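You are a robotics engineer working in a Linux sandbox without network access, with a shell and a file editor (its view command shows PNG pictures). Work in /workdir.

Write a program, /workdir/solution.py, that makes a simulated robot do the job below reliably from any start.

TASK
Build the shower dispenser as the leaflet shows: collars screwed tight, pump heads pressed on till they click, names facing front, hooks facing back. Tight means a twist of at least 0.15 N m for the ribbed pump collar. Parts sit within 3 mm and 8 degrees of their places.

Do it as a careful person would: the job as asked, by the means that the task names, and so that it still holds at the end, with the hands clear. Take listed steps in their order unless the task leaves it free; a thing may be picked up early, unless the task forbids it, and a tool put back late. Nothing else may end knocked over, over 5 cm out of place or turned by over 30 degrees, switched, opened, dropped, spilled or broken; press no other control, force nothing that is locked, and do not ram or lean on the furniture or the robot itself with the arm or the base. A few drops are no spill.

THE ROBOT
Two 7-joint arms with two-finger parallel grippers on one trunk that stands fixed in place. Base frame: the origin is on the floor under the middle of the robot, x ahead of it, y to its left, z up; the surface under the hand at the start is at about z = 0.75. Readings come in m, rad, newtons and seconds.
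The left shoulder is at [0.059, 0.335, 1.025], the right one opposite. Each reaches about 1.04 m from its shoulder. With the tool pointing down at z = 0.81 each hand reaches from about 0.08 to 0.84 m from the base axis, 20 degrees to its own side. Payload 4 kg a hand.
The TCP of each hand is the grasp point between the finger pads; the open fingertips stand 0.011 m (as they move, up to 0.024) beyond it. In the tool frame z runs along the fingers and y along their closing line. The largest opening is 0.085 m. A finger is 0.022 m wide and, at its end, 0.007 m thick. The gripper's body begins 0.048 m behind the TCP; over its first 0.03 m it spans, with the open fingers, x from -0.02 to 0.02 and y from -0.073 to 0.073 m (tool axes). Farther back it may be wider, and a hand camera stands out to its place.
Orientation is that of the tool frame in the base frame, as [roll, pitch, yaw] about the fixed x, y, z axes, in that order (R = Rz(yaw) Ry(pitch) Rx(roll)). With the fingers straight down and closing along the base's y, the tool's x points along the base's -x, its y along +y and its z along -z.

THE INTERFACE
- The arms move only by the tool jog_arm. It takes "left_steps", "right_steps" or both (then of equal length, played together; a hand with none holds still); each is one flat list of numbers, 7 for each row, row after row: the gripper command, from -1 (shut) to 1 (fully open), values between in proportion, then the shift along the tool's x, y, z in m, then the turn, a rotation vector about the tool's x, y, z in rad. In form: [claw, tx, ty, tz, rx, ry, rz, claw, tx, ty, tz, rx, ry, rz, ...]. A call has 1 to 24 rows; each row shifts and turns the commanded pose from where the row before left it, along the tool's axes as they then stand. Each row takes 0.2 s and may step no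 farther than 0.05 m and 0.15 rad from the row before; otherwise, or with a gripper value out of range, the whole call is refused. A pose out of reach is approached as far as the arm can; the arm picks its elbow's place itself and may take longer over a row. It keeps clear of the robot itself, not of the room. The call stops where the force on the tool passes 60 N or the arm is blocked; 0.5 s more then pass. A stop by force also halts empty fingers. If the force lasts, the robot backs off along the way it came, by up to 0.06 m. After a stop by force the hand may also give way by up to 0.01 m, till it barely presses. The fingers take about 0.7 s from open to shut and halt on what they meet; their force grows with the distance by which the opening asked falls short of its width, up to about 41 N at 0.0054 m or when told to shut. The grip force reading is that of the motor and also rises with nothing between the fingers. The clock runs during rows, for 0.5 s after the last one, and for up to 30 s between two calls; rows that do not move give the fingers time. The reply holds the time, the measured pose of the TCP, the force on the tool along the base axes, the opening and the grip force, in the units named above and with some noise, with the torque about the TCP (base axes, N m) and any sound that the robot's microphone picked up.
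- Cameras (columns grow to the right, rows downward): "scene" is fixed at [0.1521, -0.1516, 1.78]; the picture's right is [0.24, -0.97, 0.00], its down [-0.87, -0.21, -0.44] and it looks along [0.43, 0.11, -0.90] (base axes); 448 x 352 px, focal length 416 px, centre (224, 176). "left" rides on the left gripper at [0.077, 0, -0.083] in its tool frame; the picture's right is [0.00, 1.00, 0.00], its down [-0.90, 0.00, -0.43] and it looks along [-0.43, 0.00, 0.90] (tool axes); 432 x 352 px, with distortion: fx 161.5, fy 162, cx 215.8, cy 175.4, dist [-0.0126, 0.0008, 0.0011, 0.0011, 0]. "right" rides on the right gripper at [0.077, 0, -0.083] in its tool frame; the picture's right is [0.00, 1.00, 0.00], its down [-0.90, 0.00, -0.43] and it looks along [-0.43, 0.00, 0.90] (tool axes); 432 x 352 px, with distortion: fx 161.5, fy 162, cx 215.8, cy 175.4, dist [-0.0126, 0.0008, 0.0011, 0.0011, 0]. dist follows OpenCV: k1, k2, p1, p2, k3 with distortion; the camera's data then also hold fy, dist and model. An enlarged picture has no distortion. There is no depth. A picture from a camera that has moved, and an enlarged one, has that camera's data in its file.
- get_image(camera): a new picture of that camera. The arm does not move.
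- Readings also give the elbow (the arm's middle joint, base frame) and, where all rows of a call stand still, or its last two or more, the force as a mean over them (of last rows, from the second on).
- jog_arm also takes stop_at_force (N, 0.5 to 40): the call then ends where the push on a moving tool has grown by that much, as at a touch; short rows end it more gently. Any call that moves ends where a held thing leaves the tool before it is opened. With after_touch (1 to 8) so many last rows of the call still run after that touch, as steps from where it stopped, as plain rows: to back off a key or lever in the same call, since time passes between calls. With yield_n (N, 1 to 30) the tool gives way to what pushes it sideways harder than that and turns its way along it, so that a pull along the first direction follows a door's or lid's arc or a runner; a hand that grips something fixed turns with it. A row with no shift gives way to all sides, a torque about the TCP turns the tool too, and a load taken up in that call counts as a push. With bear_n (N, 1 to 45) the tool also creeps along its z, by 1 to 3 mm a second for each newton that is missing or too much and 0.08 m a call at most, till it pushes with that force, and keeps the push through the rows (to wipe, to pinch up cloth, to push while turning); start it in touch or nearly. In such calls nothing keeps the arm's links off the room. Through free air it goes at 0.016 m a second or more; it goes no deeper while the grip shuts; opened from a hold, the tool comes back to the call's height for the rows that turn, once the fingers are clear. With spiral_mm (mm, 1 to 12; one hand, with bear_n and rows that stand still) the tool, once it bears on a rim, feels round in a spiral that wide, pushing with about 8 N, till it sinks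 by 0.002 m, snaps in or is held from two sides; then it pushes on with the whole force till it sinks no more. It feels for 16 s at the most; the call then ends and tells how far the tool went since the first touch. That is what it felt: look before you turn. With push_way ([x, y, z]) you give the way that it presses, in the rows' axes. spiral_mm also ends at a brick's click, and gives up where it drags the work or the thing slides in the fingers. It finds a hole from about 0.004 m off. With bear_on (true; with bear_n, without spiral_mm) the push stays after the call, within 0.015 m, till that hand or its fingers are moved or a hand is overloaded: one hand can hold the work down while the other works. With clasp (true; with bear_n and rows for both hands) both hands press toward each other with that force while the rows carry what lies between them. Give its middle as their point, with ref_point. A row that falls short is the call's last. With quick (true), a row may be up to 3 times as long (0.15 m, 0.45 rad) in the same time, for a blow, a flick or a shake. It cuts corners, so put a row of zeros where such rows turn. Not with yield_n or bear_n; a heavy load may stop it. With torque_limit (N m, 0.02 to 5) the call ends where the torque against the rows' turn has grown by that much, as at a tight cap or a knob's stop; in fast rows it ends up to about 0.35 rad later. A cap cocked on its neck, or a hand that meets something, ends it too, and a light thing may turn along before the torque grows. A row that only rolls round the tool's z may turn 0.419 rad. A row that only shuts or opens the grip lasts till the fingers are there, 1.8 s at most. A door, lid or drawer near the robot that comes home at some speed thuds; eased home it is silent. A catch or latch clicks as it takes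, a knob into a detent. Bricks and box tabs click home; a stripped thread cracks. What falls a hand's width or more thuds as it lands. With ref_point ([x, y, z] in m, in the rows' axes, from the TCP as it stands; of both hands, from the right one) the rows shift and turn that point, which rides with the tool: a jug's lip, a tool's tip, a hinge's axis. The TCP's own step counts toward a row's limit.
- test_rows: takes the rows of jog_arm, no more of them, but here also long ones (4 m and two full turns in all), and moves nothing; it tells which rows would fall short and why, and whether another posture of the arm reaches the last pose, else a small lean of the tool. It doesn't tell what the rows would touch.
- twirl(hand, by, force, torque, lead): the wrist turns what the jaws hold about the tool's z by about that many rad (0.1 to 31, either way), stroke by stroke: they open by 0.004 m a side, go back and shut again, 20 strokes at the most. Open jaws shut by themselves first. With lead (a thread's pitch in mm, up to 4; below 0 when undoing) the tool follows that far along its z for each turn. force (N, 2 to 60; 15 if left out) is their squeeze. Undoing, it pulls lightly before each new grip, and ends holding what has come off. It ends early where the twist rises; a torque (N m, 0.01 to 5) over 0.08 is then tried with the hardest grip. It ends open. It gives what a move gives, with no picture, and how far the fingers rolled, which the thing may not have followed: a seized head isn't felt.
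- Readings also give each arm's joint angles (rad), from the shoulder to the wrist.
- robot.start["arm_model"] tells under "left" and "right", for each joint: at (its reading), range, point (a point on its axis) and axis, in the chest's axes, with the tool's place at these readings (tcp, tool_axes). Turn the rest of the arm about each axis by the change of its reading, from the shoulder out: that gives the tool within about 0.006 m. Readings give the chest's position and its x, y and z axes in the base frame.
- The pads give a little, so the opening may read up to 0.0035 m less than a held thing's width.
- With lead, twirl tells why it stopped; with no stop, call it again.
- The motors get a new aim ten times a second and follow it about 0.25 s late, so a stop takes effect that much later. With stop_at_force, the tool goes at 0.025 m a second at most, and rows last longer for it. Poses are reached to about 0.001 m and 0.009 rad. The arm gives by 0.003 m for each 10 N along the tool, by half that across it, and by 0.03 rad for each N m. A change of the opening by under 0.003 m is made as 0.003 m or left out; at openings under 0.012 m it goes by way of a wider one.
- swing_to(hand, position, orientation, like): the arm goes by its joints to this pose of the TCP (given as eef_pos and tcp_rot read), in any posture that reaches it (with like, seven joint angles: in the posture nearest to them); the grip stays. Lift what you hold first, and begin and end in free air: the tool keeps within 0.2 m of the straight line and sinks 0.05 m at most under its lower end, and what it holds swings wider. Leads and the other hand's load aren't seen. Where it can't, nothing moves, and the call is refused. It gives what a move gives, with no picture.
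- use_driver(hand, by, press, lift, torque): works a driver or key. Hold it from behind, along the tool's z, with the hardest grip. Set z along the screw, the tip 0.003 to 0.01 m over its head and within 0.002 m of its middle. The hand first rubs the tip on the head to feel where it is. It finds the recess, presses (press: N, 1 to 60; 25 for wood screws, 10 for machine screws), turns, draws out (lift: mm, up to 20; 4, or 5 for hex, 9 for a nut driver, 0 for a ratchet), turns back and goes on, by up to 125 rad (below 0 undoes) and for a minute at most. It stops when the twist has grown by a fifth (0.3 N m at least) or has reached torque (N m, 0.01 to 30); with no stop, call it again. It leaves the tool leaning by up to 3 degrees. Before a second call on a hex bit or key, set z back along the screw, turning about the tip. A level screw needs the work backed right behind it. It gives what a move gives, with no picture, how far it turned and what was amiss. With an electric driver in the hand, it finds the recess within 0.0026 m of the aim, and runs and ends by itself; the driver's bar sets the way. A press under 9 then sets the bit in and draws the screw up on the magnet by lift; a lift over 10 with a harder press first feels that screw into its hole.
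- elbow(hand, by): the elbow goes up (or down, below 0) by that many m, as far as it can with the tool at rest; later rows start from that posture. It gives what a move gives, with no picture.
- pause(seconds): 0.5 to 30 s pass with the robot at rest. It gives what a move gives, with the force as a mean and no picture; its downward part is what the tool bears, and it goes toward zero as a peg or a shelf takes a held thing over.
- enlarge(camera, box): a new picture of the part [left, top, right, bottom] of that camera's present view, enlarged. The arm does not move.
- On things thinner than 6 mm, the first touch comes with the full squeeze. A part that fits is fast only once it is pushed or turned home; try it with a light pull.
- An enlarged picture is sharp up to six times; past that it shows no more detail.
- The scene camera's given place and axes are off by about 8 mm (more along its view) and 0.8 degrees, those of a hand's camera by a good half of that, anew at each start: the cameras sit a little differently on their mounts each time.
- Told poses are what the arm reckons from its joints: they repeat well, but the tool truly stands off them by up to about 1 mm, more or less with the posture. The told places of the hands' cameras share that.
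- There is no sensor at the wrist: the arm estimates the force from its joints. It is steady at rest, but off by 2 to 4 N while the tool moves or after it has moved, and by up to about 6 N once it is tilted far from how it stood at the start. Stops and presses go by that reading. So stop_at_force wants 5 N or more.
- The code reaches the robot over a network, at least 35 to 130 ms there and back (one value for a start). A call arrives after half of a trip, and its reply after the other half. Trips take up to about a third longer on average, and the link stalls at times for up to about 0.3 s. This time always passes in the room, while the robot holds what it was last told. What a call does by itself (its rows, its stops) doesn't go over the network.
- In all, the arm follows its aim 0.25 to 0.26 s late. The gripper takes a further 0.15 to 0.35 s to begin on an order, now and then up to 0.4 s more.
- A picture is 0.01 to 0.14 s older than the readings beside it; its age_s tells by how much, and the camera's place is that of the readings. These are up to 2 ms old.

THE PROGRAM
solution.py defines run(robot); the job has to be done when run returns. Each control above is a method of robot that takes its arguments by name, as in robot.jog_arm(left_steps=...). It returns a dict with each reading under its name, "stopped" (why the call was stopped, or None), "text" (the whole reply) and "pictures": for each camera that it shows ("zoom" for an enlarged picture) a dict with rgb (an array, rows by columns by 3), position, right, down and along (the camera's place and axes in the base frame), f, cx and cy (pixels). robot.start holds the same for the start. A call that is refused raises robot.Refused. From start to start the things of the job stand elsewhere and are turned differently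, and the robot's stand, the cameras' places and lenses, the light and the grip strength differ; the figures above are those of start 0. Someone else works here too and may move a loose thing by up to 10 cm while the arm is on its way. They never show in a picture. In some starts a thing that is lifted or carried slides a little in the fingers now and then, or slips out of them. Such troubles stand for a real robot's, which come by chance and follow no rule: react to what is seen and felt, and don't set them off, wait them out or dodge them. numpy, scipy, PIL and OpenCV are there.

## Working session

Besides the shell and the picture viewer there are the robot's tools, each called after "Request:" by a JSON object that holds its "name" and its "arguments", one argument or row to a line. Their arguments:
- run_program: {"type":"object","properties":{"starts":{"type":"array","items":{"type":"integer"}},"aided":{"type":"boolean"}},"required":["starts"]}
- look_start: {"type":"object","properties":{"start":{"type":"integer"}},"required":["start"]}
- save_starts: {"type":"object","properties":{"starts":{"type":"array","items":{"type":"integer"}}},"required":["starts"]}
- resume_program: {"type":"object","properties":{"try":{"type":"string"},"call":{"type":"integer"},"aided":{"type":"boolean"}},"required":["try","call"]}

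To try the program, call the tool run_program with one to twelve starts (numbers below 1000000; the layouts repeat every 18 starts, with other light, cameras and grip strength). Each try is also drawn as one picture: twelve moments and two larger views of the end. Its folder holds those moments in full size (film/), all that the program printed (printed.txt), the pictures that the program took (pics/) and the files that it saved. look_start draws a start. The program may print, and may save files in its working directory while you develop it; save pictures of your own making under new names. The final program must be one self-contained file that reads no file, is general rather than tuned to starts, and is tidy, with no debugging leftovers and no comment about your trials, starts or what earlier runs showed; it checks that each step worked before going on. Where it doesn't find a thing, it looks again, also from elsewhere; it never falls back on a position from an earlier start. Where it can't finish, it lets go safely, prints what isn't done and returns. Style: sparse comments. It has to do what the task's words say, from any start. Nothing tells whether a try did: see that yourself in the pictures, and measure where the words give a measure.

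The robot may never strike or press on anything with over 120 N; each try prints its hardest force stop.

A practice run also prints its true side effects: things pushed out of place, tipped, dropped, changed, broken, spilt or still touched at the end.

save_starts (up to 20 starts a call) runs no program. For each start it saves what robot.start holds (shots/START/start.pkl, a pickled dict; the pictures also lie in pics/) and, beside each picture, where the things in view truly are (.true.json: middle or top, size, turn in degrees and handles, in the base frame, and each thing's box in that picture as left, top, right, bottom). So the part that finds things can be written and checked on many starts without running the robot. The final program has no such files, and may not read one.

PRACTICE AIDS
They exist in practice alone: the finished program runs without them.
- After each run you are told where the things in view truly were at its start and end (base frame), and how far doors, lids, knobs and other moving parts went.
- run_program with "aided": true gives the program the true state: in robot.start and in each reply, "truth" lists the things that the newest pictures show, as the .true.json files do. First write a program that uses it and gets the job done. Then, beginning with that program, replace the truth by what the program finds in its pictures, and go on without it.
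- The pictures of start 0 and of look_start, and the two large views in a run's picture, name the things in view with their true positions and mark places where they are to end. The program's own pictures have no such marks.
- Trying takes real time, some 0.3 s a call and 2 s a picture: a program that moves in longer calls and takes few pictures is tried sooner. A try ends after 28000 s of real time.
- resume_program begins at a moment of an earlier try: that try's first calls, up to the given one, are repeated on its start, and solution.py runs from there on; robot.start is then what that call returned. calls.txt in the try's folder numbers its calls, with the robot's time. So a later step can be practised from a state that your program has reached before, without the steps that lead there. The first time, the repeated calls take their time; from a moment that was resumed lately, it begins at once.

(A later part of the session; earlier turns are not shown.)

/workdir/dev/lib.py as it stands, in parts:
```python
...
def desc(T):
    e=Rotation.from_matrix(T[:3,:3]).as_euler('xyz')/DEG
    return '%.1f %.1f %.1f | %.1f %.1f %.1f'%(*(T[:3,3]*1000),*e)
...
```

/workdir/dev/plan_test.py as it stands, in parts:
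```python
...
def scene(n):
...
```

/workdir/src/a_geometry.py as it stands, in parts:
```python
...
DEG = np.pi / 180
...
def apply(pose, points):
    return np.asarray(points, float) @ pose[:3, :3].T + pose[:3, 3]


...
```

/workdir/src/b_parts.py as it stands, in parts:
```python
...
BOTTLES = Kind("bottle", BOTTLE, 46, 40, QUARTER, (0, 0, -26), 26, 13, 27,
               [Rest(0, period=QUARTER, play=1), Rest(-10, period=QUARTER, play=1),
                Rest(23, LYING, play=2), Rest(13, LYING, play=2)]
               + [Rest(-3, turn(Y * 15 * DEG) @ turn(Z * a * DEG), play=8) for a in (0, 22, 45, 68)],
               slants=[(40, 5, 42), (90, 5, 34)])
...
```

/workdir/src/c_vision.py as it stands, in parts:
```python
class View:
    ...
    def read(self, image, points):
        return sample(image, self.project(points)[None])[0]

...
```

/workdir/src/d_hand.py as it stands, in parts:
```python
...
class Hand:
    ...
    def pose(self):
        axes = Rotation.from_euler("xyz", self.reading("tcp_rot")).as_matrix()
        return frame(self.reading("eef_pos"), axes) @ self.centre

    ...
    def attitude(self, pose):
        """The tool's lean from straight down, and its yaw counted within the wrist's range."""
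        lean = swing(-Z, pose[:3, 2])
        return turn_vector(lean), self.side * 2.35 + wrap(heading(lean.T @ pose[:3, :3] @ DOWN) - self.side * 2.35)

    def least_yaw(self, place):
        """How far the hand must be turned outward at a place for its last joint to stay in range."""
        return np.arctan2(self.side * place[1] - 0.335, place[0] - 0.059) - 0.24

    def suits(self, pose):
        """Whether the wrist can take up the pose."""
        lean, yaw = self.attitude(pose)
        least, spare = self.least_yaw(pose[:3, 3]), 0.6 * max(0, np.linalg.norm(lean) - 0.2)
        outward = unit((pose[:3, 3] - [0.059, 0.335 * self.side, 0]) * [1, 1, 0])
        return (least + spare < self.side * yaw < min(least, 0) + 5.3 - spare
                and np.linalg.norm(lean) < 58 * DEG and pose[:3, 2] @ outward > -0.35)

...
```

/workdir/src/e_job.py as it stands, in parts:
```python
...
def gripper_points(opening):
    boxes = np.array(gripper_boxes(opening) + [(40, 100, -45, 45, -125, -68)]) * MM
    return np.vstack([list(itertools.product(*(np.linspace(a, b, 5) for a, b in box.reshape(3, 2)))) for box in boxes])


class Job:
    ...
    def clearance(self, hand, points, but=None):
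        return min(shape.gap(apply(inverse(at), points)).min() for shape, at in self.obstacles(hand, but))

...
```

```bash
cd /workdir && cat src/e_job.py
```

```text
def corners(centre, half):
    return np.asarray(centre) + np.array(list(itertools.product((-1, 1), repeat=3))) * half


def gripper_points(opening):
    boxes = np.array(gripper_boxes(opening) + [(40, 100, -45, 45, -125, -68)]) * MM
    return np.vstack([list(itertools.product(*(np.linspace(a, b, 5) for a, b in box.reshape(3, 2)))) for box in boxes])


class Job:
    def __init__(self, robot):
        self.link = Link(robot)
        self.left, self.right = Hand(self.link, "left"), Hand(self.link, "right")
        self.parts, self.holders = [], []

    # Getting about

    def level(self, hand):
        return hand.base[2, 3] - BASE_HEIGHT

    def obstacles(self, hand, but=None):
        things = [(p.kind.shape, p.pose) for p in self.parts if p is not but and p.pose is not None]
        return things + self.holders + [(BASE, hand.base), (SHEET, hand.base @ SHEET_IN_BASE)]

    def clearance(self, hand, points, but=None):
        return min(shape.gap(apply(inverse(at), points)).min() for shape, at in self.obstacles(hand, but))

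    def travel(self, hand, target, load=()):
        """Up, across and down, over whatever stands near the way. load: the held part's points in the tool frame."""
        start, end = hand.aim[:3, 3], target[:3, 3]
        way = (end - start)[:2]
        points = np.vstack([np.reshape(load, (-1, 3)), gripper_points(hand.opening)])
        hang = max(-(points @ pose[2, :3]).min() for pose in hand.path([target], 1) + [hand.aim])
        top = hand.base[2, 3] + (0.1 if not len(load) else 0.06)
        for part in self.parts:
            if part.pose is not None:
                offset = part.middle[:2] - start[:2]
                t = np.clip(offset @ way / max(way @ way, 1e-9), 0, 1)
                if np.linalg.norm(offset - t * way) < 0.13:
                    top = max(top, part.cloud[:, 2].max())
        height = max(top + 0.018 + hang, min(start[2], end[2]))
        up = shifted(hand.aim, Z * max(0, height - start[2]))
        over = shifted(target, Z * max(0, height - end[2]))
        stops = [up, over, target]
        if np.linalg.norm(turn_vector(up[:3, :3].T @ over[:3, :3])) > 0.6:
            stops[1:1] = [shifted(pose, X * min(0, hand.base[0, 3] + 0.14 - pose[0, 3])) for pose in (up, over)]
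        hand.go(*stops, step=0.025 if len(load) else 0.04)

    def park(self, hand):
        self.travel(hand, hand.easy(apply(hand.base, [-0.06, hand.side * 0.33, 0.22])))

    # Finding the base, the order and the parts

    def find_base(self):
        hands = (self.left, self.right)
        level = 0.76
        for attempt in range(3):
            views = [hand.look(corners([0.56, hand.pose[1, 3] - hand.side * 0.18, level], [0.15, 0.3, 0]))
                     for hand in hands]
            guesses = candidates(BASE, Rest(34), level, views, (0.36, -0.4), (0.76, 0.4), grid=5 * MM,
                                 yaws=np.arange(-30, 31, 3) * DEG, tile=0.2)
            for _, pose in guesses[:6]:
                poses = [fit(BASE, pose, [view], [0.01, 0.01, 0.01, 0.02, 0.02, 0.05], reach=8 * MM) for view in views]
                if max(support(BASE, pose, [view]) for pose, view in zip(poses, views)) > 0.5:
                    self.left.base, self.right.base = (frame(p[:3, 3], turn(Z * heading(p))) for p in poses)
                    return
            for hand in hands:
                hand.go(downward([0.52 + 0.06 * attempt, hand.side * 0.2, 1.05]))
        raise Trouble("the base isn't found")

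    def calibrate(self, hand):
        """Finds the base and the camera's mount together, from round the base and a touch on its top."""
        views, seen = [], []
        yaw = heading(hand.base)
        for place, twist in (((0.02, 0, 0.11), HALF), ((0.02, 0, 0.11), QUARTER), ((0.02, 0, 0.11), 0),
                             ((0.07, -0.06, 0.06), 0), ((0.07, 0.06, 0.06), 0)):
            target = downward(apply(hand.base, place), yaw + hand.side * twist)
            hand.go(target) if twist < HALF else self.travel(hand, target)
            view = hand.look(apply(hand.base, BASE.cloud))
            steps = np.arange(-16, 17, 2) * MM
            shifts = np.array(list(itertools.product(steps, steps, (-8 * MM, -4 * MM, 0, 4 * MM, 8 * MM))))
            scores = match(BASE, [hand.base], shifts, [view], 1.5 * MM, points_used=300)
            pose = fit(BASE, shifted(hand.base, shifts[scores.argmax()]), [view], [5 * MM] * 3 + [0.02] * 3,
                       reach=4 * MM)
            if support(BASE, pose, [view]) > 0.45:
                views.append(view)
                seen.append(apply(inverse(view.camera) @ pose, BASE.cloud[::10]))
        if len(views) < 3:
            raise Trouble("the base isn't seen well enough")

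        def misfit(x):
            wanted = apply(frame(x[6:9], turn(Z * x[9])), BASE.cloud[::10])
            gaps = [apply(v.told @ frame(x[:3], turn(x[3:6])), p) - wanted for v, p in zip(views, seen)]
            return np.r_[np.ravel(gaps) / MM, x[:3] / (4 * MM), x[3:6] / 0.01]

        x = least_squares(misfit, np.r_[hand.mount, hand.base[:3, 3], yaw], x_scale=MM).x
        hand.mount[:], hand.base = x[:6], frame(x[6:9], turn(Z * x[9]))
        hand.grip(0)
        hand.go(downward(apply(hand.base, [-0.012, 0.11, 0.06]), yaw),
                downward(apply(hand.base, [-0.012, 0.11, 0.036]), yaw))
        if not hand.feel(-0.024 * Z, 5, 1.5 * MM):
            raise Trouble("the base isn't felt")
        rise = hand.pose[2, 3] - finger_reach(0) + 0.2 * MM - hand.base[2, 3]
        hand.go(shifted(hand.aim, 0.06 * Z))
        hand.mount[:3] += rise * views[0].told[2, :3]
        hand.base = fit(BASE, shifted(hand.base, rise * Z), views, [2 * MM, 2 * MM, 0, 0, 0, 0.01], reach=2 * MM,
                        mount_spread=[2 * MM] * 3 + [0.01] * 3)
        if support(BASE, hand.base, views) < 0.45:
            raise Trouble("the camera can't be calibrated")
        hand.find_pads()

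    def check_base(self, hand, load=()):
        """The base stands loose on the mat, so it is looked at afresh before each part goes on."""
        view = hand.look(apply(hand.base, BASE.cloud), 15 * MM)
        others = [*load, *((p.kind.shape, p.pose) for p in self.parts if p.seated)]
        spread = [2 * MM, 2 * MM, 0, 0, 0, 0.02]
        pose = fit(BASE, hand.base, [view], spread, others=others)
        quality = support(BASE, pose, [view], others=others)
        if quality < 0.5:
            steps = np.arange(-30, 31, 2) * MM
            shifts = np.array(list(itertools.product(steps, steps, [0])))
            poses = [hand.base @ frame(axes=turn(Z * a)) for a in np.arange(-15, 16) * DEG]
            scores = match(BASE, poses, shifts, [view], 1.5 * MM, others=others, points_used=150)
            i, k = np.unravel_index(scores.argmax(), scores.shape)
            moved = fit(BASE, shifted(poses[i], shifts[k]), [view], spread, others=others)
            if support(BASE, moved, [view], others=others) > quality + 0.05:
                pose, quality = moved, support(BASE, moved, [view], others=others)
        if quality > 0.3:
            hand.base = pose
        for part in self.parts:
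            if part.seated:
                part.pose = hand.base @ part.in_base
        return quality

    def read_leaflet(self, hand):
        """The colours from left to right, by the largest drawing that shows the three side by side."""
        for aside, height in ((-0.06, 0.15), (0.04, 0.18), (-0.14, 0.2)):
            lean = turn(Z * heading(hand.base)) @ turn(-0.5 * Y) @ DOWN
            self.travel(hand, frame(apply(hand.base, [0.06, aside, height]), lean))
            view = hand.look(apply(hand.base, corners([0.21, 0, 0], [0.03, 0.22, 0.04])))
            blobs = []
            for colour in COLOURS:
                mask = np.uint8(view.tint(colour, 0.65 * COLOURS[colour][2]))
                _, _, stats, centres = cv2.connectedComponentsWithStats(mask)
                blobs.append([(colour, c, max(s[2:4])) for s, c in zip(stats[1:], centres[1:]) if s[4] > 30])
            rows = []
            for three in itertools.product(*blobs):
                names, centres, sizes = zip(*sorted(three, key=lambda blob: -blob[1][0]))
                size, (first, second) = np.mean(sizes), np.diff(centres, axis=0)
                if (np.ptp(sizes) < 0.3 * size and np.linalg.norm(first - second) < 0.3 * size
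                        and size < -first[0] < 2 * size and abs(first[1]) < 0.5 * size):
                    rows.append((size, names))
            if rows:
                return max(rows)[1]
        raise Trouble("the leaflet can't be read")

    def overview(self, hand, low, high, height):
        """Pictures from above that show each place in a stretch of the table from several sides."""
        views, level = [], self.level(hand)
        low, high = np.asarray(low), np.asarray(high)
        count = np.maximum(2, np.round((high - low) / 0.15)).astype(int)
        hand.grip(0.085)
        for i, k in itertools.product(*map(range, count)):
            x, y = low + (high - low) * (np.array([i, count[1] - 1 - k if i % 2 else k]) + 0.5) / count
            self.travel(hand, hand.easy([min(x + 0.03, hand.base[0, 3] + 0.16), y, level + height]))
            views.append(hand.look(corners([x, y, level], [0.13, 0.16, 0]), 0))
        return views

    def survey(self, hand, height=0.2, inner=0.11):
        """Finds afresh the loose parts on the hand's side of the base."""
        x, y = hand.base[:2, 3]
        ends = sorted((y + hand.side * inner, y + hand.side * 0.57))
        low, high = (x - 0.19, ends[0]), (x + 0.27, ends[1])
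        views = self.overview(hand, low, high, height)
        level, wanted = self.level(hand), self.wanted[hand]
        self.parts = [p for p in self.parts if p.seated or p.kind not in [kind for kind, _, _ in wanted]]
        for kind, colour, count in wanted:
            count -= sum(p.kind is kind and p.colour == colour for p in self.parts)
            if count:
                others = [thing for thing in self.obstacles(hand) if not any(thing is h for h in self.holders)]
                found = spot(kind, level, views, low, high, colour, others)
                self.parts += [part for part in found[:count] if part.quality > 0.35]

    # Picking up and setting down

    def grasp_for(self, hand, part, pose, slant):
        """The room round the best grasp of that slant on the part in that pose, and the tool's pose for it."""
        kind, options = part.kind, []
        points = gripper_points(kind.width + 12 * MM)
        points = np.vstack([points, points - 0.02 * Z])
        wish = QUARTER if kind is BOTTLES else max(0, hand.least_yaw(pose[:3, 3]) + 0.2)
        floor = apply(pose, kind.shape.cloud)[:, 2].min()
        for grasp in kind.grasps.get(slant, ()):
            tool = pose @ grasp
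            if hand.suits(tool) and apply(tool, points)[:, 2].min() > floor + MM:
                room = self.clearance(hand, apply(tool, points), part)
                awkward = abs(hand.side * hand.attitude(tool)[1] - wish) - 3 * tool[2, 0]
                options.append((min(room, 6 * MM) - awkward * MM, room, tool))
        return max(options, key=lambda option: option[0])[1:] if options else (-1, None)

    def look_closely(self, hand, part):
        level = self.level(hand)
        view = hand.look(part.cloud[part.cloud[:, 2] > level + part.rest.hidden], 12 * MM)
        tries = [refined(part.kind, part.rest, level, shifted(part.pose, shift * 3 * MM), [view], part.colour)
                 for shift in (0 * X, X, -X, Y, -Y)]
        best = max(tries, key=lambda again: again.quality)
        if best.quality < 0.42:
            raise Lost(f"the {part} isn't where it was")
        part.pose, part.quality = best.pose, best.quality

    def pick(self, hand, part, slant=0):
        """Takes the part and returns its pose in the tool frame."""
        kind = part.kind
        _, grasp = self.grasp_for(hand, part, part.pose, slant)
        in_part = inverse(part.pose) @ grasp
        back = (grasp[2, 3] - part.cloud[:, 2].max() - 0.04) / grasp[2, 2] * -grasp[:3, 2]
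        hand.grip(kind.width + 12 * MM)
        self.travel(hand, shifted(grasp, back))
        self.look_closely(hand, part)
        grasp = part.pose @ in_part
        hand.go(shifted(grasp, back - 8 * MM * unit(back)))
        try:
            if hand.feel(grasp[:3, 3] - hand.aim[:3, 3], step=5 * MM):
                raise Lost(f"something is in the way to the {part}")
            hand.trim(np.zeros(3), grasp[:3, 3], 0.6 * MM, (1, 1, 1))
            hand.grip(0)
            if abs(hand.opening - kind.width) > 3 * MM:
                raise Lost(f"the {part} isn't gripped")
        except Lost:
            hand.grip(kind.width + 12 * MM)
            hand.go(shifted(hand.aim, back))
            raise
        hold = inverse(hand.pose) @ part.pose
        hold[1, 3] -= apply(hold, in_part[:3, 3])[1]
        way = Z
        if part.rest.holder:
            way = part.pose[:3, 2]
            self.holders.append((part.rest.holder, frame([*part.pose[:2, 3], self.level(hand)],
                                                         turn(Z * heading(part.pose)))))
        part.pose = None
        hand.go(shifted(hand.aim, max(0.012, part.rest.hidden + 0.008) * way), step=8 * MM)
        return self.look_in_hand(hand, part, hold)[0]

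    def look_in_hand(self, hand, part, hold, also=()):
        """The held part's pose in the tool frame now, and the picture."""
        if hand.opening < part.kind.width - 3 * MM:
            raise Lost(f"the {part} has slipped out")
        cloud = apply(hand.pose @ hold, part.kind.shape.cloud)
        view = hand.look(np.vstack([cloud, cloud - 6 * MM * Z, np.reshape(also, (-1, 3))]))
        hold, part.quality = held_pose(part.kind, hold, view)
        return hold, view

    def free_place(self, hand, part, hold, rest, then):
        """Where to set the held part down so that it can be taken again with the slant `then`."""
        kind, level, options = part.kind, self.level(hand), []
        points = gripper_points(kind.width + 12 * MM)
        turns = [frame(axes=turn(Z * a)) for a in np.arange(0, WHOLE, kind.period or QUARTER / 3)]
        for x, y in itertools.product(np.arange(-0.08, 0.13, 0.04), np.arange(0.2, 0.37, 0.04)):
            place = hand.base[:3, 3] * [1, 1, 0] + [x, hand.side * y, level + rest.height]
            if self.clearance(hand, (place + 5 * MM * Z)[None], part) < 0.025:
                continue
            for yaw, twist in itertools.product(np.arange(0, WHOLE, 30 * DEG), turns if then else turns[:1]):
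                axes = turn(Z * yaw) @ rest.axes
                pose = frame(place - axes @ kind.shape.middle * [1, 1, 0], axes) @ twist
                tool = pose @ inverse(hold)
                if hand.suits(tool) and apply(tool, points)[:, 2].min() > level + MM:
                    room = min(self.clearance(hand, apply(tool, points), part),
                               self.clearance(hand, apply(pose, kind.shape.cloud), part) - 5 * MM)
                    options.append((min(room, 0.03) + 0.02 * tool[0, 2], room, pose))
        for _, room, pose in sorted(options, key=lambda option: -option[0]):
            if room > 4 * MM and self.grasp_for(hand, part, pose, then)[0] > 4 * MM:
                return pose
        raise Trouble(f"there is no room to set the {part} down")

    def set_down(self, hand, part, hold, rest, then=0):
        pose, cloud = self.free_place(hand, part, hold, rest, then), part.kind.shape.cloud
        self.travel(hand, shifted(pose @ inverse(hold), 0.022 * Z), apply(hold, cloud))
        hold, _ = self.look_in_hand(hand, part, hold)
        hand.go(shifted(pose @ inverse(hold), 6 * MM * Z))
        hand.feel(-0.02 * Z, 5, 1.5 * MM)
        hand.grip(part.kind.width + 12 * MM)
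        part.pose, part.rest = shifted(pose, ((hand.pose @ hold)[:3, 3] - pose[:3, 3]) * [1, 1, 0]), rest
        hand.go(hand.aim @ frame(-0.07 * Z), step=0.015)

    def make_ready(self, hand, part):
        """Stands the part up, or moves a bottle out of the way, till it can be taken from its top."""
        kind = part.kind
        for _ in range(4):
            room, grasp = self.grasp_for(hand, part, part.pose, 0)
            if room > 2 * MM:
                return
            bottles = [p for p in self.parts if p.kind is BOTTLES and p is not part and not p.seated
                       and np.linalg.norm(p.middle - part.middle) < 0.13]
            if grasp is None and self.grasp_for(hand, part, part.pose, 40)[0] > 2 * MM:
                self.set_down(hand, part, self.pick(hand, part, 40), kind.rests[0])
            elif grasp is None and self.grasp_for(hand, part, part.pose, 90)[0] > 2 * MM:
                self.set_down(hand, part, self.pick(hand, part, 90), kind.rests[2], 40)
            elif bottles:
                other = min(bottles, key=lambda p: np.linalg.norm(p.middle - part.middle))
                if self.grasp_for(hand, other, other.pose, 0)[0] < 0:
                    break
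                self.set_down(hand, other, self.pick(hand, other), BOTTLES.rests[0])
        if self.grasp_for(hand, part, part.pose, 0)[0] < -2 * MM:
            raise Trouble(f"the {part} can't be got at")

    # Fitting

    def below(self, kind, column):
        """The part that this one goes on."""
        if kind in STACK[1:]:
            under = STACK[STACK.index(kind) - 1]
            return next((p for p in self.parts if p.seated and p.kind is under and p.column == column), None)

    def seat_for(self, hand, kind, column):
        seat = hand.base @ frame(kind.seat + Y * column * (113 if kind is HOOKS else PITCH) * MM)
        below = self.below(kind, column)
        if below:
            seat[:2, 3] = apply(below.pose, Z * below.kind.shape.cloud[:, 2].max())[:2]
        return seat

    def tool_for(self, hand, kind, hold, seat):
        """The tool's pose that brings the held part to its seat, turned as suits the wrist."""
        wish = hand.side * QUARTER if kind is BOTTLES else 0
        poses = [seat @ frame(axes=turn(Z * twist)) @ inverse(hold)
                 for twist in np.arange(0, WHOLE, kind.period or DEG)]
        return min(poses, key=lambda pose: abs(hand.attitude(pose)[1] - wish))

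    def aim_at(self, hand, part, hold, column):
        """Looks at the held part and at what it goes on in one picture. Returns the hold and the seat."""
        load = [(part.kind.shape, hand.pose @ hold)]
        self.check_base(hand, load)
        below = self.below(part.kind, column)
        if below is None:
            return self.look_in_hand(hand, part, hold)[0], self.seat_for(hand, part.kind, column)
        floor = below.pose[2, 3] + (72 * MM if below.kind is BOTTLES else below.kind.hidden)
        hold, view = self.look_in_hand(hand, part, hold, below.cloud[below.cloud[:, 2] > floor])
        pose = fit(below.kind.shape, below.pose, [view], [MM, MM, 0, 0, 0, 0], reach=2 * MM, floor=floor, others=load)
        if support(below.kind.shape, pose, [view], floor, load) > 0.35:
            below.pose, below.in_base = pose, inverse(hand.base) @ pose
        return hold, self.seat_for(hand, part.kind, column)

    def height_over(self, hand, hold, seat):
        return (hand.pose @ hold)[2, 3] - seat[2, 3]

    def lower_in(self, hand, part, hold, seat):
        """Lowers the held part, trying round about if it meets a rim."""
        rings = [(0, 1), (0.7, 6), (1.4, 8), (2.2, 10)]
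        offsets = [r * MM * turn(Z * WHOLE * (k + i / 2) / n)[:, 0] for i, (r, n) in enumerate(rings) for k in range(n)]
        for count, offset in enumerate(offsets):
            hand.trim(hold[:3, 3], seat[:3, 3] + offset)
            hand.feel(-Z * (self.height_over(hand, hold, seat) + 4 * MM))
            if self.height_over(hand, hold, seat) < part.kind.inside:
                return hold
            if count % 6 == 0:
                hold, _ = self.look_in_hand(hand, part, hold)
                if self.height_over(hand, hold, seat) < part.kind.inside:
                    return hold
            hand.send([shifted(hand.aim, 2.5 * MM * Z)] * 2)
        raise Trouble(f"the {part} doesn't go in")

    def push_home(self, hand, part, hold, seat):
        for force in (30, 40, 40):
            self.link.heard = ""
            hand.feel(-0.035 * Z - Z * self.height_over(hand, hold, seat), force, 3 * MM)
            if "snap" in self.link.heard or part.kind is PUMPS and self.height_over(hand, hold, seat) < 1.5 * MM:
                return

    def screw(self, hand):
        """Turns the held collar down stroke by stroke, bearing on it so that the base stays put."""
        for _ in range(8):
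            hand.aim = hand.pose
            room = 4.8 - hand.side * hand.attitude(hand.aim)[1]
            for torque, step, rows in ((0.22, 0.18, min(24, int(room / 0.18))), (0.35, 0.035, 20)):
                stopped = hand.send([hand.aim @ frame(axes=turn(Z * step * k)) for k in range(rows)],
                                    bear_n=12, torque_limit=torque)
                hand.aim = hand.pose
                if not stopped:
                    break
                if step < 0.1:
                    return
            hand.grip(COLLARS.width + 10 * MM)
            hand.go(downward(hand.pose[:3, 3]))
            hand.grip(0)
        raise Trouble("the collar doesn't get tight")

    def press(self, hand, part, seat, force):
        """Presses on the part with the shut fingertips. Returns how far it then stands proud."""
        top = apply(seat, [part.kind.grip_x, 0, part.kind.shape.cloud[:, 2].max()]) + finger_reach(0) * Z
        hand.grip(0)
        hand.go(frame(top + 0.012 * Z, hand.aim[:3, :3]))
        hand.feel(-0.045 * Z, force, 2 * MM)
        proud = hand.pose[2, 3] - top[2]
        hand.go(shifted(hand.aim, 0.025 * Z))
        return proud

    def put(self, hand, part, hold, column):
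        kind = part.kind
        tool = self.tool_for(hand, kind, hold, self.seat_for(hand, kind, column))
        self.travel(hand, shifted(tool, (kind.entry + 0.028) * Z), apply(hold, kind.shape.cloud))
        hold, seat = self.aim_at(hand, part, hold, column)
        hand.go(shifted(self.tool_for(hand, kind, hold, seat), (kind.entry + 6 * MM) * Z), step=0.012)
        hold = self.lower_in(hand, part, hold, seat)
        if kind in (PUMPS, HEADS):
            self.push_home(hand, part, hold, seat)
        if kind is COLLARS:
            self.screw(hand)
        hand.grip(kind.width + 8 * MM)
        part.pose, part.column, part.in_base = seat, column, inverse(hand.base) @ seat
        hand.go(shifted(hand.aim, Z * (part.cloud[:, 2].max() + 0.045 - hand.aim[2, 3])), step=0.015)
        self.inspect(hand, part, seat)
        if kind is SEALS:
            self.press(hand, part, seat, 20)

    def inspect(self, hand, part, seat):
        kind = part.kind
        floor = seat[2, 3] + kind.hidden
        cloud = apply(seat, kind.shape.cloud)
        view = hand.look(cloud[cloud[:, 2] > floor])
        spread = [MM, MM, 0.2 * MM, 0.002, 0.03 if kind is HOOKS else 0.002, 0.03 if kind.period else 0]
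        part.pose = fit(kind.shape, seat, [view], spread, floor=floor)
        part.quality = support(kind.shape, part.pose, [view], floor)
        part.in_base = inverse(hand.base) @ part.pose

    def mount_part(self, hand, kind, column, colour=None):
        for attempt in range(4):
            loose = [p for p in self.parts if p.kind is kind and p.colour == colour and not p.seated]
            try:
                if not loose:
                    raise Lost(f"no {kind.name} is found")
                part = max(loose, key=lambda p: p.middle[1] * -hand.side)
                self.make_ready(hand, part)
                self.put(hand, part, self.pick(hand, part), column)
                return
            except Lost as lost:
                print(lost)
                self.parts = [p for p in self.parts if p.pose is not None]
                self.survey(hand, 0.2 + 0.015 * (attempt + 1))
                if attempt == 2:
                    return

    def build(self):
        left, right = self.left, self.right
        self.find_base()
        self.park(left)
        self.calibrate(right)
        order = self.read_leaflet(right)
        self.wanted = {
            right: [(PUMPS, None, 3), (HOOKS, None, 2), (COLLARS, None, 3), (HEADS, None, 3)],
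            left: [(kind, colour, 1) for kind in (BOTTLES, PLATES) for colour in order] + [(SEALS, None, 3)]}
        self.survey(right)
        self.park(right)
        self.calibrate(left)
        self.survey(left)
        for kind in (PLATES, BOTTLES):
            for column, colour in zip((1, 0, -1), order):
                self.mount_part(left, kind, column, colour)
        for column in (-1, 0, 1):
            self.mount_part(left, SEALS, column)
        self.park(left)
        for kind in (PUMPS, COLLARS, HEADS):
            for column in (1, 0, -1):
                self.mount_part(right, kind, column)
        for column in (1, -1):
            self.mount_part(right, HOOKS, column)
        self.park(right)


def run(robot):
    try:
        Job(robot).build()
    except Trouble as trouble:
        print("Not done:", trouble)
```

```bash
cd /workdir && cat dev/tail.py dev/build.py dev/plan_test.py dev/lib.py dev/log.sh dev/show.py dev/mont.py; ls shots shots/11 shots/11/pics
```

```text
# ---- dev logging ----
import pickle as _pk, time as _tm
np.set_printoptions(precision=1, suppress=True, linewidth=200)
_LOG = {'views': [], 'fits': [], 'truth': []}; _S = {'calls': 0, 'depth': 0, 'last': None}
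_NAMES = {id(v): k for k, v in list(globals().items()) if isinstance(v, Shape)}
def _d(T):
    if T is None: return 'None'
    return '[%.1f %.1f %.1f|%.1f %.1f %.1f]' % (*(T[:3, 3] * 1000), *(Rotation.from_matrix(T[:3, :3]).as_euler('xyz') / DEG))
def _f(x):
    if isinstance(x, Part): return f'{x}{_d(x.pose)}q{x.quality:.2f}'
    if isinstance(x, Hand): return x.name[0]
    if isinstance(x, Kind): return x.name
    if isinstance(x, np.ndarray): return _d(x) if x.shape == (4, 4) else (str(x * 1000) if x.size < 7 else '..')
    if isinstance(x, (list, tuple)): return '(' + ' '.join(_f(v) for v in x[:5]) + ')'
    if isinstance(x, float): return '%.4f' % x
    if isinstance(x, (View, Rest)): return type(x).__name__[0]
    return str(x)
_OUT = open('log.txt', 'w')
def _say(*a): _OUT.write('%d/%d ' % (_S['calls'], len(_LOG['views'])) + ' ' * _S['depth'] + ' '.join(map(str, a)) + '\n'); _OUT.flush()
_init = View.__init__
def _vinit(self, picture, mount, tool, opening):
    _init(self, picture, mount, tool, opening); self.n = len(_LOG['views'])
    _LOG['views'].append(dict(pic={k: v for k, v in picture.items() if k != 'rgb'}, mount=mount, tool=tool, opening=opening))
View.__init__ = _vinit
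_sup = support
def support(shape, pose, views, floor=-np.inf, others=()):
    q = _sup(shape, pose, views, floor, others)
    _LOG['fits'].append(dict(shape=_NAMES.get(id(shape)), pose=pose, views=[v.n for v in views], floor=floor, q=q)); return q
_spot = spot
def spot(kind, *a, **k):
    t = _tm.process_time(); r = _spot(kind, *a, **k); _say('spot %.1fs' % (_tm.process_time() - t), _f(r[:5])); return r
class _Rob:
    def __init__(s, r): s.r = r; s.start = r.start; s.Refused = r.Refused
    def __getattr__(s, n):
        def call(**k):
            rep = getattr(s.r, n)(**k); _S['calls'] += 1
            if n == 'enlarge':
                _LOG['truth'].append(rep.get('truth'))
            h = k.get('hand') or ('left' if 'left_steps' in k else 'right')
            extra = [l[:200] for l in rep['text'].split('\n') if not l.startswith(('left_', 'right_', 'chest', 'clock', 'left joints', 'right joints', 'truth', 'stops so far'))] if n != 'enlarge' else []
            if 'torque_limit' in k: extra.append('T%s yaw%.1f' % (rep[h + '_ft_torque'], rep[h + '_tcp_rot'][2] / DEG))
            if extra or 'stop_at_force' in k and k['stop_at_force'] > 10:
                _say('>', n, k.get('stop_at_force', ''), np.array(rep[h + '_eef_pos']) * 1000, 'w%.1f' % (rep[h + '_opening'] * 1000), 'F', rep[h + '_contact_force'], ['touch' if 'changed by as much' in l else l for l in extra])
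            return rep
        return call
def _wrap(cls, name, before=False):
    fn = getattr(cls, name, None)
    if fn is None: return
    def w(self, *a, **k):
        if before: _say('*' + name, *map(_f, a), 't=%.0f' % self.link.readings.get('clock', 0))
        _S['depth'] += 1
        try: r = fn(self, *a, **k)
        except Trouble as e:
            _say('!!', name, e); raise
        finally: _S['depth'] -= 1
        if not before: _say(name, *map(_f, a), '->', _f(r))
        if name in ('look_in_hand', 'inspect', 'look_closely') and _LOG['truth'] and _LOG['truth'][-1]:
            _p = a[0].pose @ r[0] if name == 'look_in_hand' else a[1].pose
            _m = apply(_p, a[1].kind.shape.middle); _t = _LOG['truth'][-1]
            _t = _t['things'] if isinstance(_t, dict) else _t
            _t = min(_t, key=lambda t: np.linalg.norm(t['centre'] - _m))
            _say('   true-est', _t['name'], (_t['centre'] - _m) * 1000, 'yaw', _t['yaw'], 'tilt', _t['tilt'], 'w%.1f' % (a[0].opening * 1000))
        if name == 'calibrate': _say('mount', a[0].mount * 1000, 'base', _d(a[0].base), 'pads %.2f' % (a[0].centre[1, 3] * 1000))
        if name == 'check_base': _say('   base', _d(a[0].base))
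        return r
    setattr(cls, name, w)
for _n in ('calibrate', 'read_leaflet', 'look_closely', 'look_in_hand', 'inspect', 'lower_in', 'screw', 'push_home', 'check_base', 'reads_right', 'press', 'aim_at', 'free_place'): _wrap(Job, _n)
for _n in ('mount_part', 'pick', 'put', 'search', 'stand_up', 'set_aside', 'set_down', 'recover'): _wrap(Job, _n, True)
_run = run
def run(robot):
    t = _tm.time()
    try: _run(_Rob(robot))
    finally:
        _pk.dump(_LOG, open('log.pkl', 'wb')); print('real %.0f cpu %.0f' % (_tm.time() - t, _tm.process_time()))
import glob,sys
s=''.join(open(f).read() for f in sorted(glob.glob('/workdir/src/*.py')))
if 'final' not in sys.argv: s+=open('/workdir/dev/tail.py').read()
for f in sys.argv[1:]:
    if f!='final': s+=open(f).read()
compile(s,'s','exec');open('/workdir/solution.py','w').write(s)
# offline check of the grasp planning on the true layouts
exec(open('/workdir/dev/lib.py').read())
import json,time
class Rob:
    def __init__(s,n): s.start=pickle.load(open(f'/workdir/shots/{n}/start.pkl','rb'))
def scene(n):
    T={}
    for f in glob.glob(f'/workdir/shots/{n}/pics/*.true.json'):
        for t in json.load(open(f))['things']: T[(t['name'],tuple(t['centre']))]=t
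    by=[t['centre'][1] for t in T.values() if t['name']=='orange name plate'][0]-.18
    j=Job(Rob(n));j.left.base=j.right.base=frame([.541,by,.794])
    for t in T.values():
        if 'bottle' in t['name']:
            A=turn(Z*t['yaw']*DEG)@(LYING if t['tilt']>80 else np.eye(3))
            j.parts.append(Part(BOTTLES,frame(t['centre']-A@[0,0,.043],A),BOTTLES.rests[3 if t['tilt']>80 else 0],1,t['name'].split()[0]))
    for c,y in (('orange',.18),('blue',.26),('green',.34)):
        j.parts+=[Part(PLATES,frame([.455,by+y,.762]),PLATES.rests[0],1,c),Part(SEALS,frame([.535,by+y,.77]),SEALS.rests[0],1)]
    for y in (.19,.27,.35):
        j.parts+=[Part(k,frame([x,by-y,z]),k.rests[0],1) for k,x,z in((PUMPS,.44,.762),(HEADS,.52,.76),(COLLARS,.59,.76))]
    j.parts+=[Part(HOOKS,frame([.665,by-y,.761],turn(Y*3*DEG)),HOOKS.rests[0],1) for y in (.23,.31)]
    return j
if __name__=='__main__':
  for n in range(18):
    j=scene(n);out=[]
    for k in (PLATES,BOTTLES,SEALS,PUMPS,COLLARS,HEADS,HOOKS):
        h=j.left if k in (PLATES,BOTTLES,SEALS) else j.right
        for p in sorted([p for p in j.parts if p.kind is k],key=lambda p:(['orange','green','blue',None].index(p.colour),h.side*p.middle[1])):
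            room,g=j.grasp_for(h,p,p.pose,0)
            if g is None:
                out.append(f'{p}: 40:%.0f 90:%.0f'%tuple(j.grasp_for(h,p,p.pose,s)[0]*1000 for s in (40,90)))
                pose=p.pose
                for s,rest,then in ((90,k.rests[2],40),(40,k.rests[0],0)):
                    t=time.time();g=j.grasp_for(h,p,pose,s)[1];pose=j.free_place(h,p,inverse(g)@pose,rest,then);out.append(desc(g)+' -> '+desc(pose)+' %.0fs'%(time.time()-t))
            elif room<6*MM or abs(h.attitude(g)[1])>(2.5 if k is BOTTLES else .7): out.append('%s room %.0f yaw %.0f'%(p,room*1000,h.attitude(g)[1]/DEG))
            j.parts.remove(p)
    print(n,'; '.join(out))
import glob,pickle,sys
sys.path.insert(0,'/workdir/dev')
from mont import mont
for _f in sorted(glob.glob('/workdir/src/*.py')): exec(compile(open(_f).read(),_f,'exec'))
np.set_printoptions(precision=2,suppress=True,linewidth=160)
M1={'right':np.array([.06,.13,3.36,-3.67,-4.6,-6.2])/1e3,'left':np.array([-.79,1.6,-1.34,-4.11,-4.77,-5.03])/1e3}
M1['right'][:3]-=np.array([0,-.43,.903])*0.0017
def oldview(f,h,opening=0.085):
    r=pickle.load(open(f,'rb'));p=r['pictures']['zoom']
    if 'readings' in r:
        d=r['readings'];T=frame(d[h+'_eef_pos'],Rotation.from_euler('xyz',d[h+'_tcp_rot']).as_matrix());opening=d[h+'_opening']
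    else:
        A=np.c_[p['right'],p['down'],p['along']]@np.array([[0,1,0],[-.9029,0,-.4298],[-.4298,0,.9029]]);T=frame(p['position']-A@[.077,0,-.083],A)
    return View(p,M1[h],T,opening)
def draw(v,items,sc=1.5,txt='',crop=None):
    im=cv2.resize(v.rgb[...,::-1],None,fx=sc,fy=sc,interpolation=cv2.INTER_CUBIC);im=(255*(im/255.)**0.75).astype(np.uint8)
    for it in items:
        shape,pose=it[:2];kw=it[2] if len(it)>2 else {}
        P,_=v.edges_of(shape,pose,**kw)
        if len(P):
            uv=(v.project(apply(pose,P))+.5)*sc-.5
            for u in uv:cv2.circle(im,(int(round(u[0])),int(round(u[1]))),1,(255,0,255),-1)
    if crop and len(P):
        c=(uv.min(0)+uv.max(0))/2;im=cv2.getRectSubPix(im,crop,(float(c[0]),float(c[1])))
    cv2.putText(im,txt,(3,14),0,.45,(0,255,255),1)
    return im
def desc(T):
    e=Rotation.from_matrix(T[:3,:3]).as_euler('xyz')/DEG
    return '%.1f %.1f %.1f | %.1f %.1f %.1f'%(*(T[:3,3]*1000),*e)
class Run:
    def __init__(s,d):
        s.d=(glob.glob(f'/workdir/runs/{d}')+glob.glob(f'/workdir/runs/{d}*'))[0];s.log=pickle.load(open(s.d+'/log.pkl','rb'));s.files=sorted(glob.glob(s.d+'/pics/*_zoom.png'))
        s.files=s.files[len(s.files)-len(s.log['views']):]
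    def view(s,n):
        r=s.log['views'][n];v=View(dict(r['pic'],rgb=cv2.imread(s.files[n])[...,::-1].copy()),r['mount'].copy(),r['tool'],r['opening']);v.n=n;return v
    def show(s,n,sc=1.0,top=1):
        F=sorted([f for f in s.log['fits'] if n in f['views']],key=lambda f:-f['q'])[:top]
        return draw(s.view(n),[(globals()[f['shape']],f['pose'],dict(floor=f['floor'])) for f in F if f['shape']],sc,f"{n} "+' '.join('%s %.2f'%(f['shape'],f['q']) for f in F[:1]))
#!/bin/bash
# log.sh RUNDIR from to : compact log
sed -n "${2:-1},${3:-9999}p" /workdir/runs/$1/log.txt | sed -e "s/name plate/plate/g; s/neck seal/seal/g; s/dispenser //g; s/jog_arm //; s/None//g; s/ -> *$//; s/-0\.0\b/0/g; s/\b0\.0\b/0/g; s/\['touch'\]//" | cut -c1-${4:-200}
# show.py RUN cols scale views... (ranges a-b allowed) -> tmp/a.png
exec(open('/workdir/dev/lib.py').read())
r=Run(sys.argv[1]);ns=[]
for a in sys.argv[4:]:
    p=list(map(int,a.split('-')));ns+=range(p[0],p[-1]+1)
cv2.imwrite('/workdir/tmp/a.png',mont([r.show(n,float(sys.argv[3])) for n in ns],int(sys.argv[2])))
import sys,pickle,cv2,numpy as np
def load(f):
    if f.endswith('.pkl'):
        r=pickle.load(open(f,'rb')); p=r['pictures'] if 'pictures' in r else {'a':r}
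        return list(p.values())[0]['rgb'][...,::-1].copy()
    return cv2.imread(f)
def mont(ims,cols,sc=1):
    ims=[cv2.resize(i,None,fx=sc,fy=sc,interpolation=cv2.INTER_CUBIC) for i in ims]
    H=max(i.shape[0] for i in ims);W=max(i.shape[1] for i in ims)
    rows=-(-len(ims)//cols);g=np.zeros((rows*H,cols*W,3),np.uint8)
    for k,i in enumerate(ims):g[k//cols*H:k//cols*H+i.shape[0],k%cols*W:k%cols*W+i.shape[1]]=i
    return g
if __name__=='__main__':
    cv2.imwrite(sys.argv[1],mont([load(f) for f in sys.argv[4:]],int(sys.argv[2]),float(sys.argv[3])))
shots:
0
1
10
11
12
13
14
15
16
17
2
3
4
5
6
7
8
9

shots/11:
pics
start.pkl

shots/11/pics:
000_left.json
000_left.png
000_left.true.json
000_right.json
000_right.png
000_right.true.json
000_scene.json
000_scene.png
000_scene.true.json
```

View /workdir/start0/pics/000_scene.png

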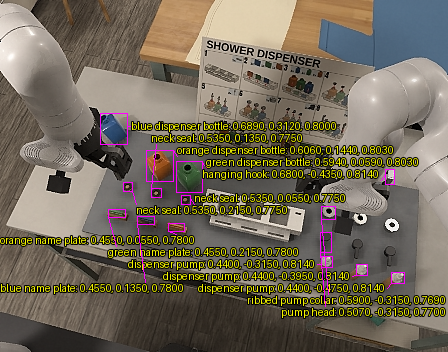

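```bash
cd /workdir && cat > tmp/p11.py <<'E'
__name__='x'
exec(open('/workdir/dev/plan_test.py').read())
j=scene(11);h=j.left
print(desc(h.base))
for p in j.parts:
    if p.kind is BOTTLES:
        print(p,desc(p.pose))
        pts=gripper_points(.058);pts=np.vstack([pts,pts-0.02*Z])
        for g in p.kind.grasps[0]:
            t=p.pose@g
            print('  ',h.attitude(t)[1]/DEG,h.suits(t),j.clearance(h,apply(t,pts),p)*1000,h.least_yaw(t[:3,3])/DEG)
E
python3 tmp/p11.py; cat shots/11/pics/000_scene.true.json | head -c 1500
```

```text
541.0 -75.0 794.0 | 0.0 0.0 0.0
orange bottle 657.0 260.0 760.0 | 0.0 0.0 -150.0
   210.0 True 32.229226408192815 -20.899586793341157
   299.99999999999994 False 58.520000000000074 -20.899586793341157
   29.99999999999999 True 32.229226408192815 -20.899586793341157
   119.99999999999999 True 52.897459621556095 -20.899586793341157
green bottle 756.0 176.0 750.0 | 0.0 0.0 97.0
   97.0 True -3.6771696309016444 -26.601433629074826
   187.0 True -3.9859968862764883 -26.601433629074826
   276.99999999999994 True -1.8270723294469826 -26.601433629074826
   6.999999999999972 True -3.9859968862764883 -26.601433629074826
blue bottle 402.0 235.0 760.0 | 0.0 0.0 21.0
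   21.000000000000004 True 27.829369124899973 -30.004777127404065
   110.99999999999999 True 11.479999999999963 -30.004777127404065
   201.0 True 27.829369124899973 -30.004777127404065
   291.0 False 11.479999999999963 -30.004777127404065
{"time_s": 0.0, "things": [{"name": "orange dispenser bottle", "centre": [0.657, 0.26, 0.803], "size": [0.046, 0.046, 0.086], "yaw": -150.0, "tilt": 0, "foot_top_z": [0.76, 0.846], "box": [206, 113, 225, 142]}, {"name": "neck seal", "centre": [0.535, 0.265, 0.775], "size": [0.022, 0.022, 0.01], "yaw": -90.0, "tilt": 0, "foot_top_z": [0.77, 0.78]}, {"name": "dispenser pump", "centre": [0.44, -0.265, 0.814], "size": [0.024, 0.024, 0.104], "yaw": -90.0, "tilt": 0, "foot_top_z": [0.762, 0.866], "box": [205, 229, 215, 244]}, {"name": "orange name plate", "centre": [0.455, 0.105, 0.78], "size": [0.04, 0.004, 0.036], "yaw": -90.0, "tilt": 0, "foot_top_z": [0.762, 0.798], "box": [168, 162, 174, 176]}, {"name": "green dispenser bottle", "centre": [0.756, 0.176, 0.793], "size": [0.046, 0.046, 0.086], "yaw": 97.0, "tilt": 0, "foot_top_z": [0.75, 0.836], "box": [243, 122, 261, 150]}, {"name": "neck seal", "centre": [0.535, 0.185, 0.775], "size": [0.022, 0.022, 0.01], "yaw": -90.0, "tilt": 0, "foot_top_z": [0.77, 0.78], "box": [184, 149, 192, 155]}, {"name": "dispenser pump", "centre": [0.44, -0.345, 0.814], "size": [0.024, 0.024, 0.104], "yaw": -90.0, "tilt": 0, "foot_top_z": [0.762, 0.866], "box": [217, 252, 227, 267]}, {"name": "green name plate", "centre": [0.455, 0.265, 0.78], "size": [0.04, 0.004, 0.036], "yaw": -90.0, "tilt": 0, "foot_top_z": [0.762, 0.798], "box": [154, 136, 159, 148]}, {"name": "blue dispenser bottle", "centre": [0.402, 0.235, 0.803], "size": [0.046, 0.046, 0.086
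```

Request:
{"name": "look_start", "arguments": {
  "start": 11
}}

```text
clock: 0.0
left_eef_pos: [0.4858, 0.2435, 1.0719]
left_tcp_rot: [3.141, -0.002, -3.142]
left_contact_force: [0.0, 0.0, 0.0]
left_ft_torque: [0.0, 0.0, 0.0]
left_opening: 0.0851
left_grip_force: 0.0
left_joint angles: [-0.347, 0.41, -0.836, 1.396, 0.302, 1.468, 2.663]
left_elbow: [0.2111, 0.3928, 1.412]
right_eef_pos: [0.4321, -0.1566, 1.0877]
right_tcp_rot: [-3.141, 0.0, -3.141]
right_contact_force: [0.0, 0.0, 0.0]
right_ft_torque: [0.0, 0.0, 0.0]
right_opening: 0.0851
right_grip_force: 0.1
right_joint angles: [-0.075, 0.309, -0.707, 1.435, 0.199, 1.473, 2.513]
right_elbow: [0.183, -0.346, 1.4271]
chest position: [0.0001, 0.0001, 1.0248]
chest axes: [[1.0, 0.0, 0.0], [0.0, 1.0, 0.0], [0.0, 0.0, 1.0]]
pictures: runs/013_start11/pics/000_scene.png, runs/013_start11/pics/000_right.png, runs/013_start11/pics/000_left.png
```

```bash
cd /workdir && python3 dev/mont.py tmp/a.png 2 1.6 shots/11/pics/000_scene.png shots/11/pics/000_left.png
```

```text
(no output)
```

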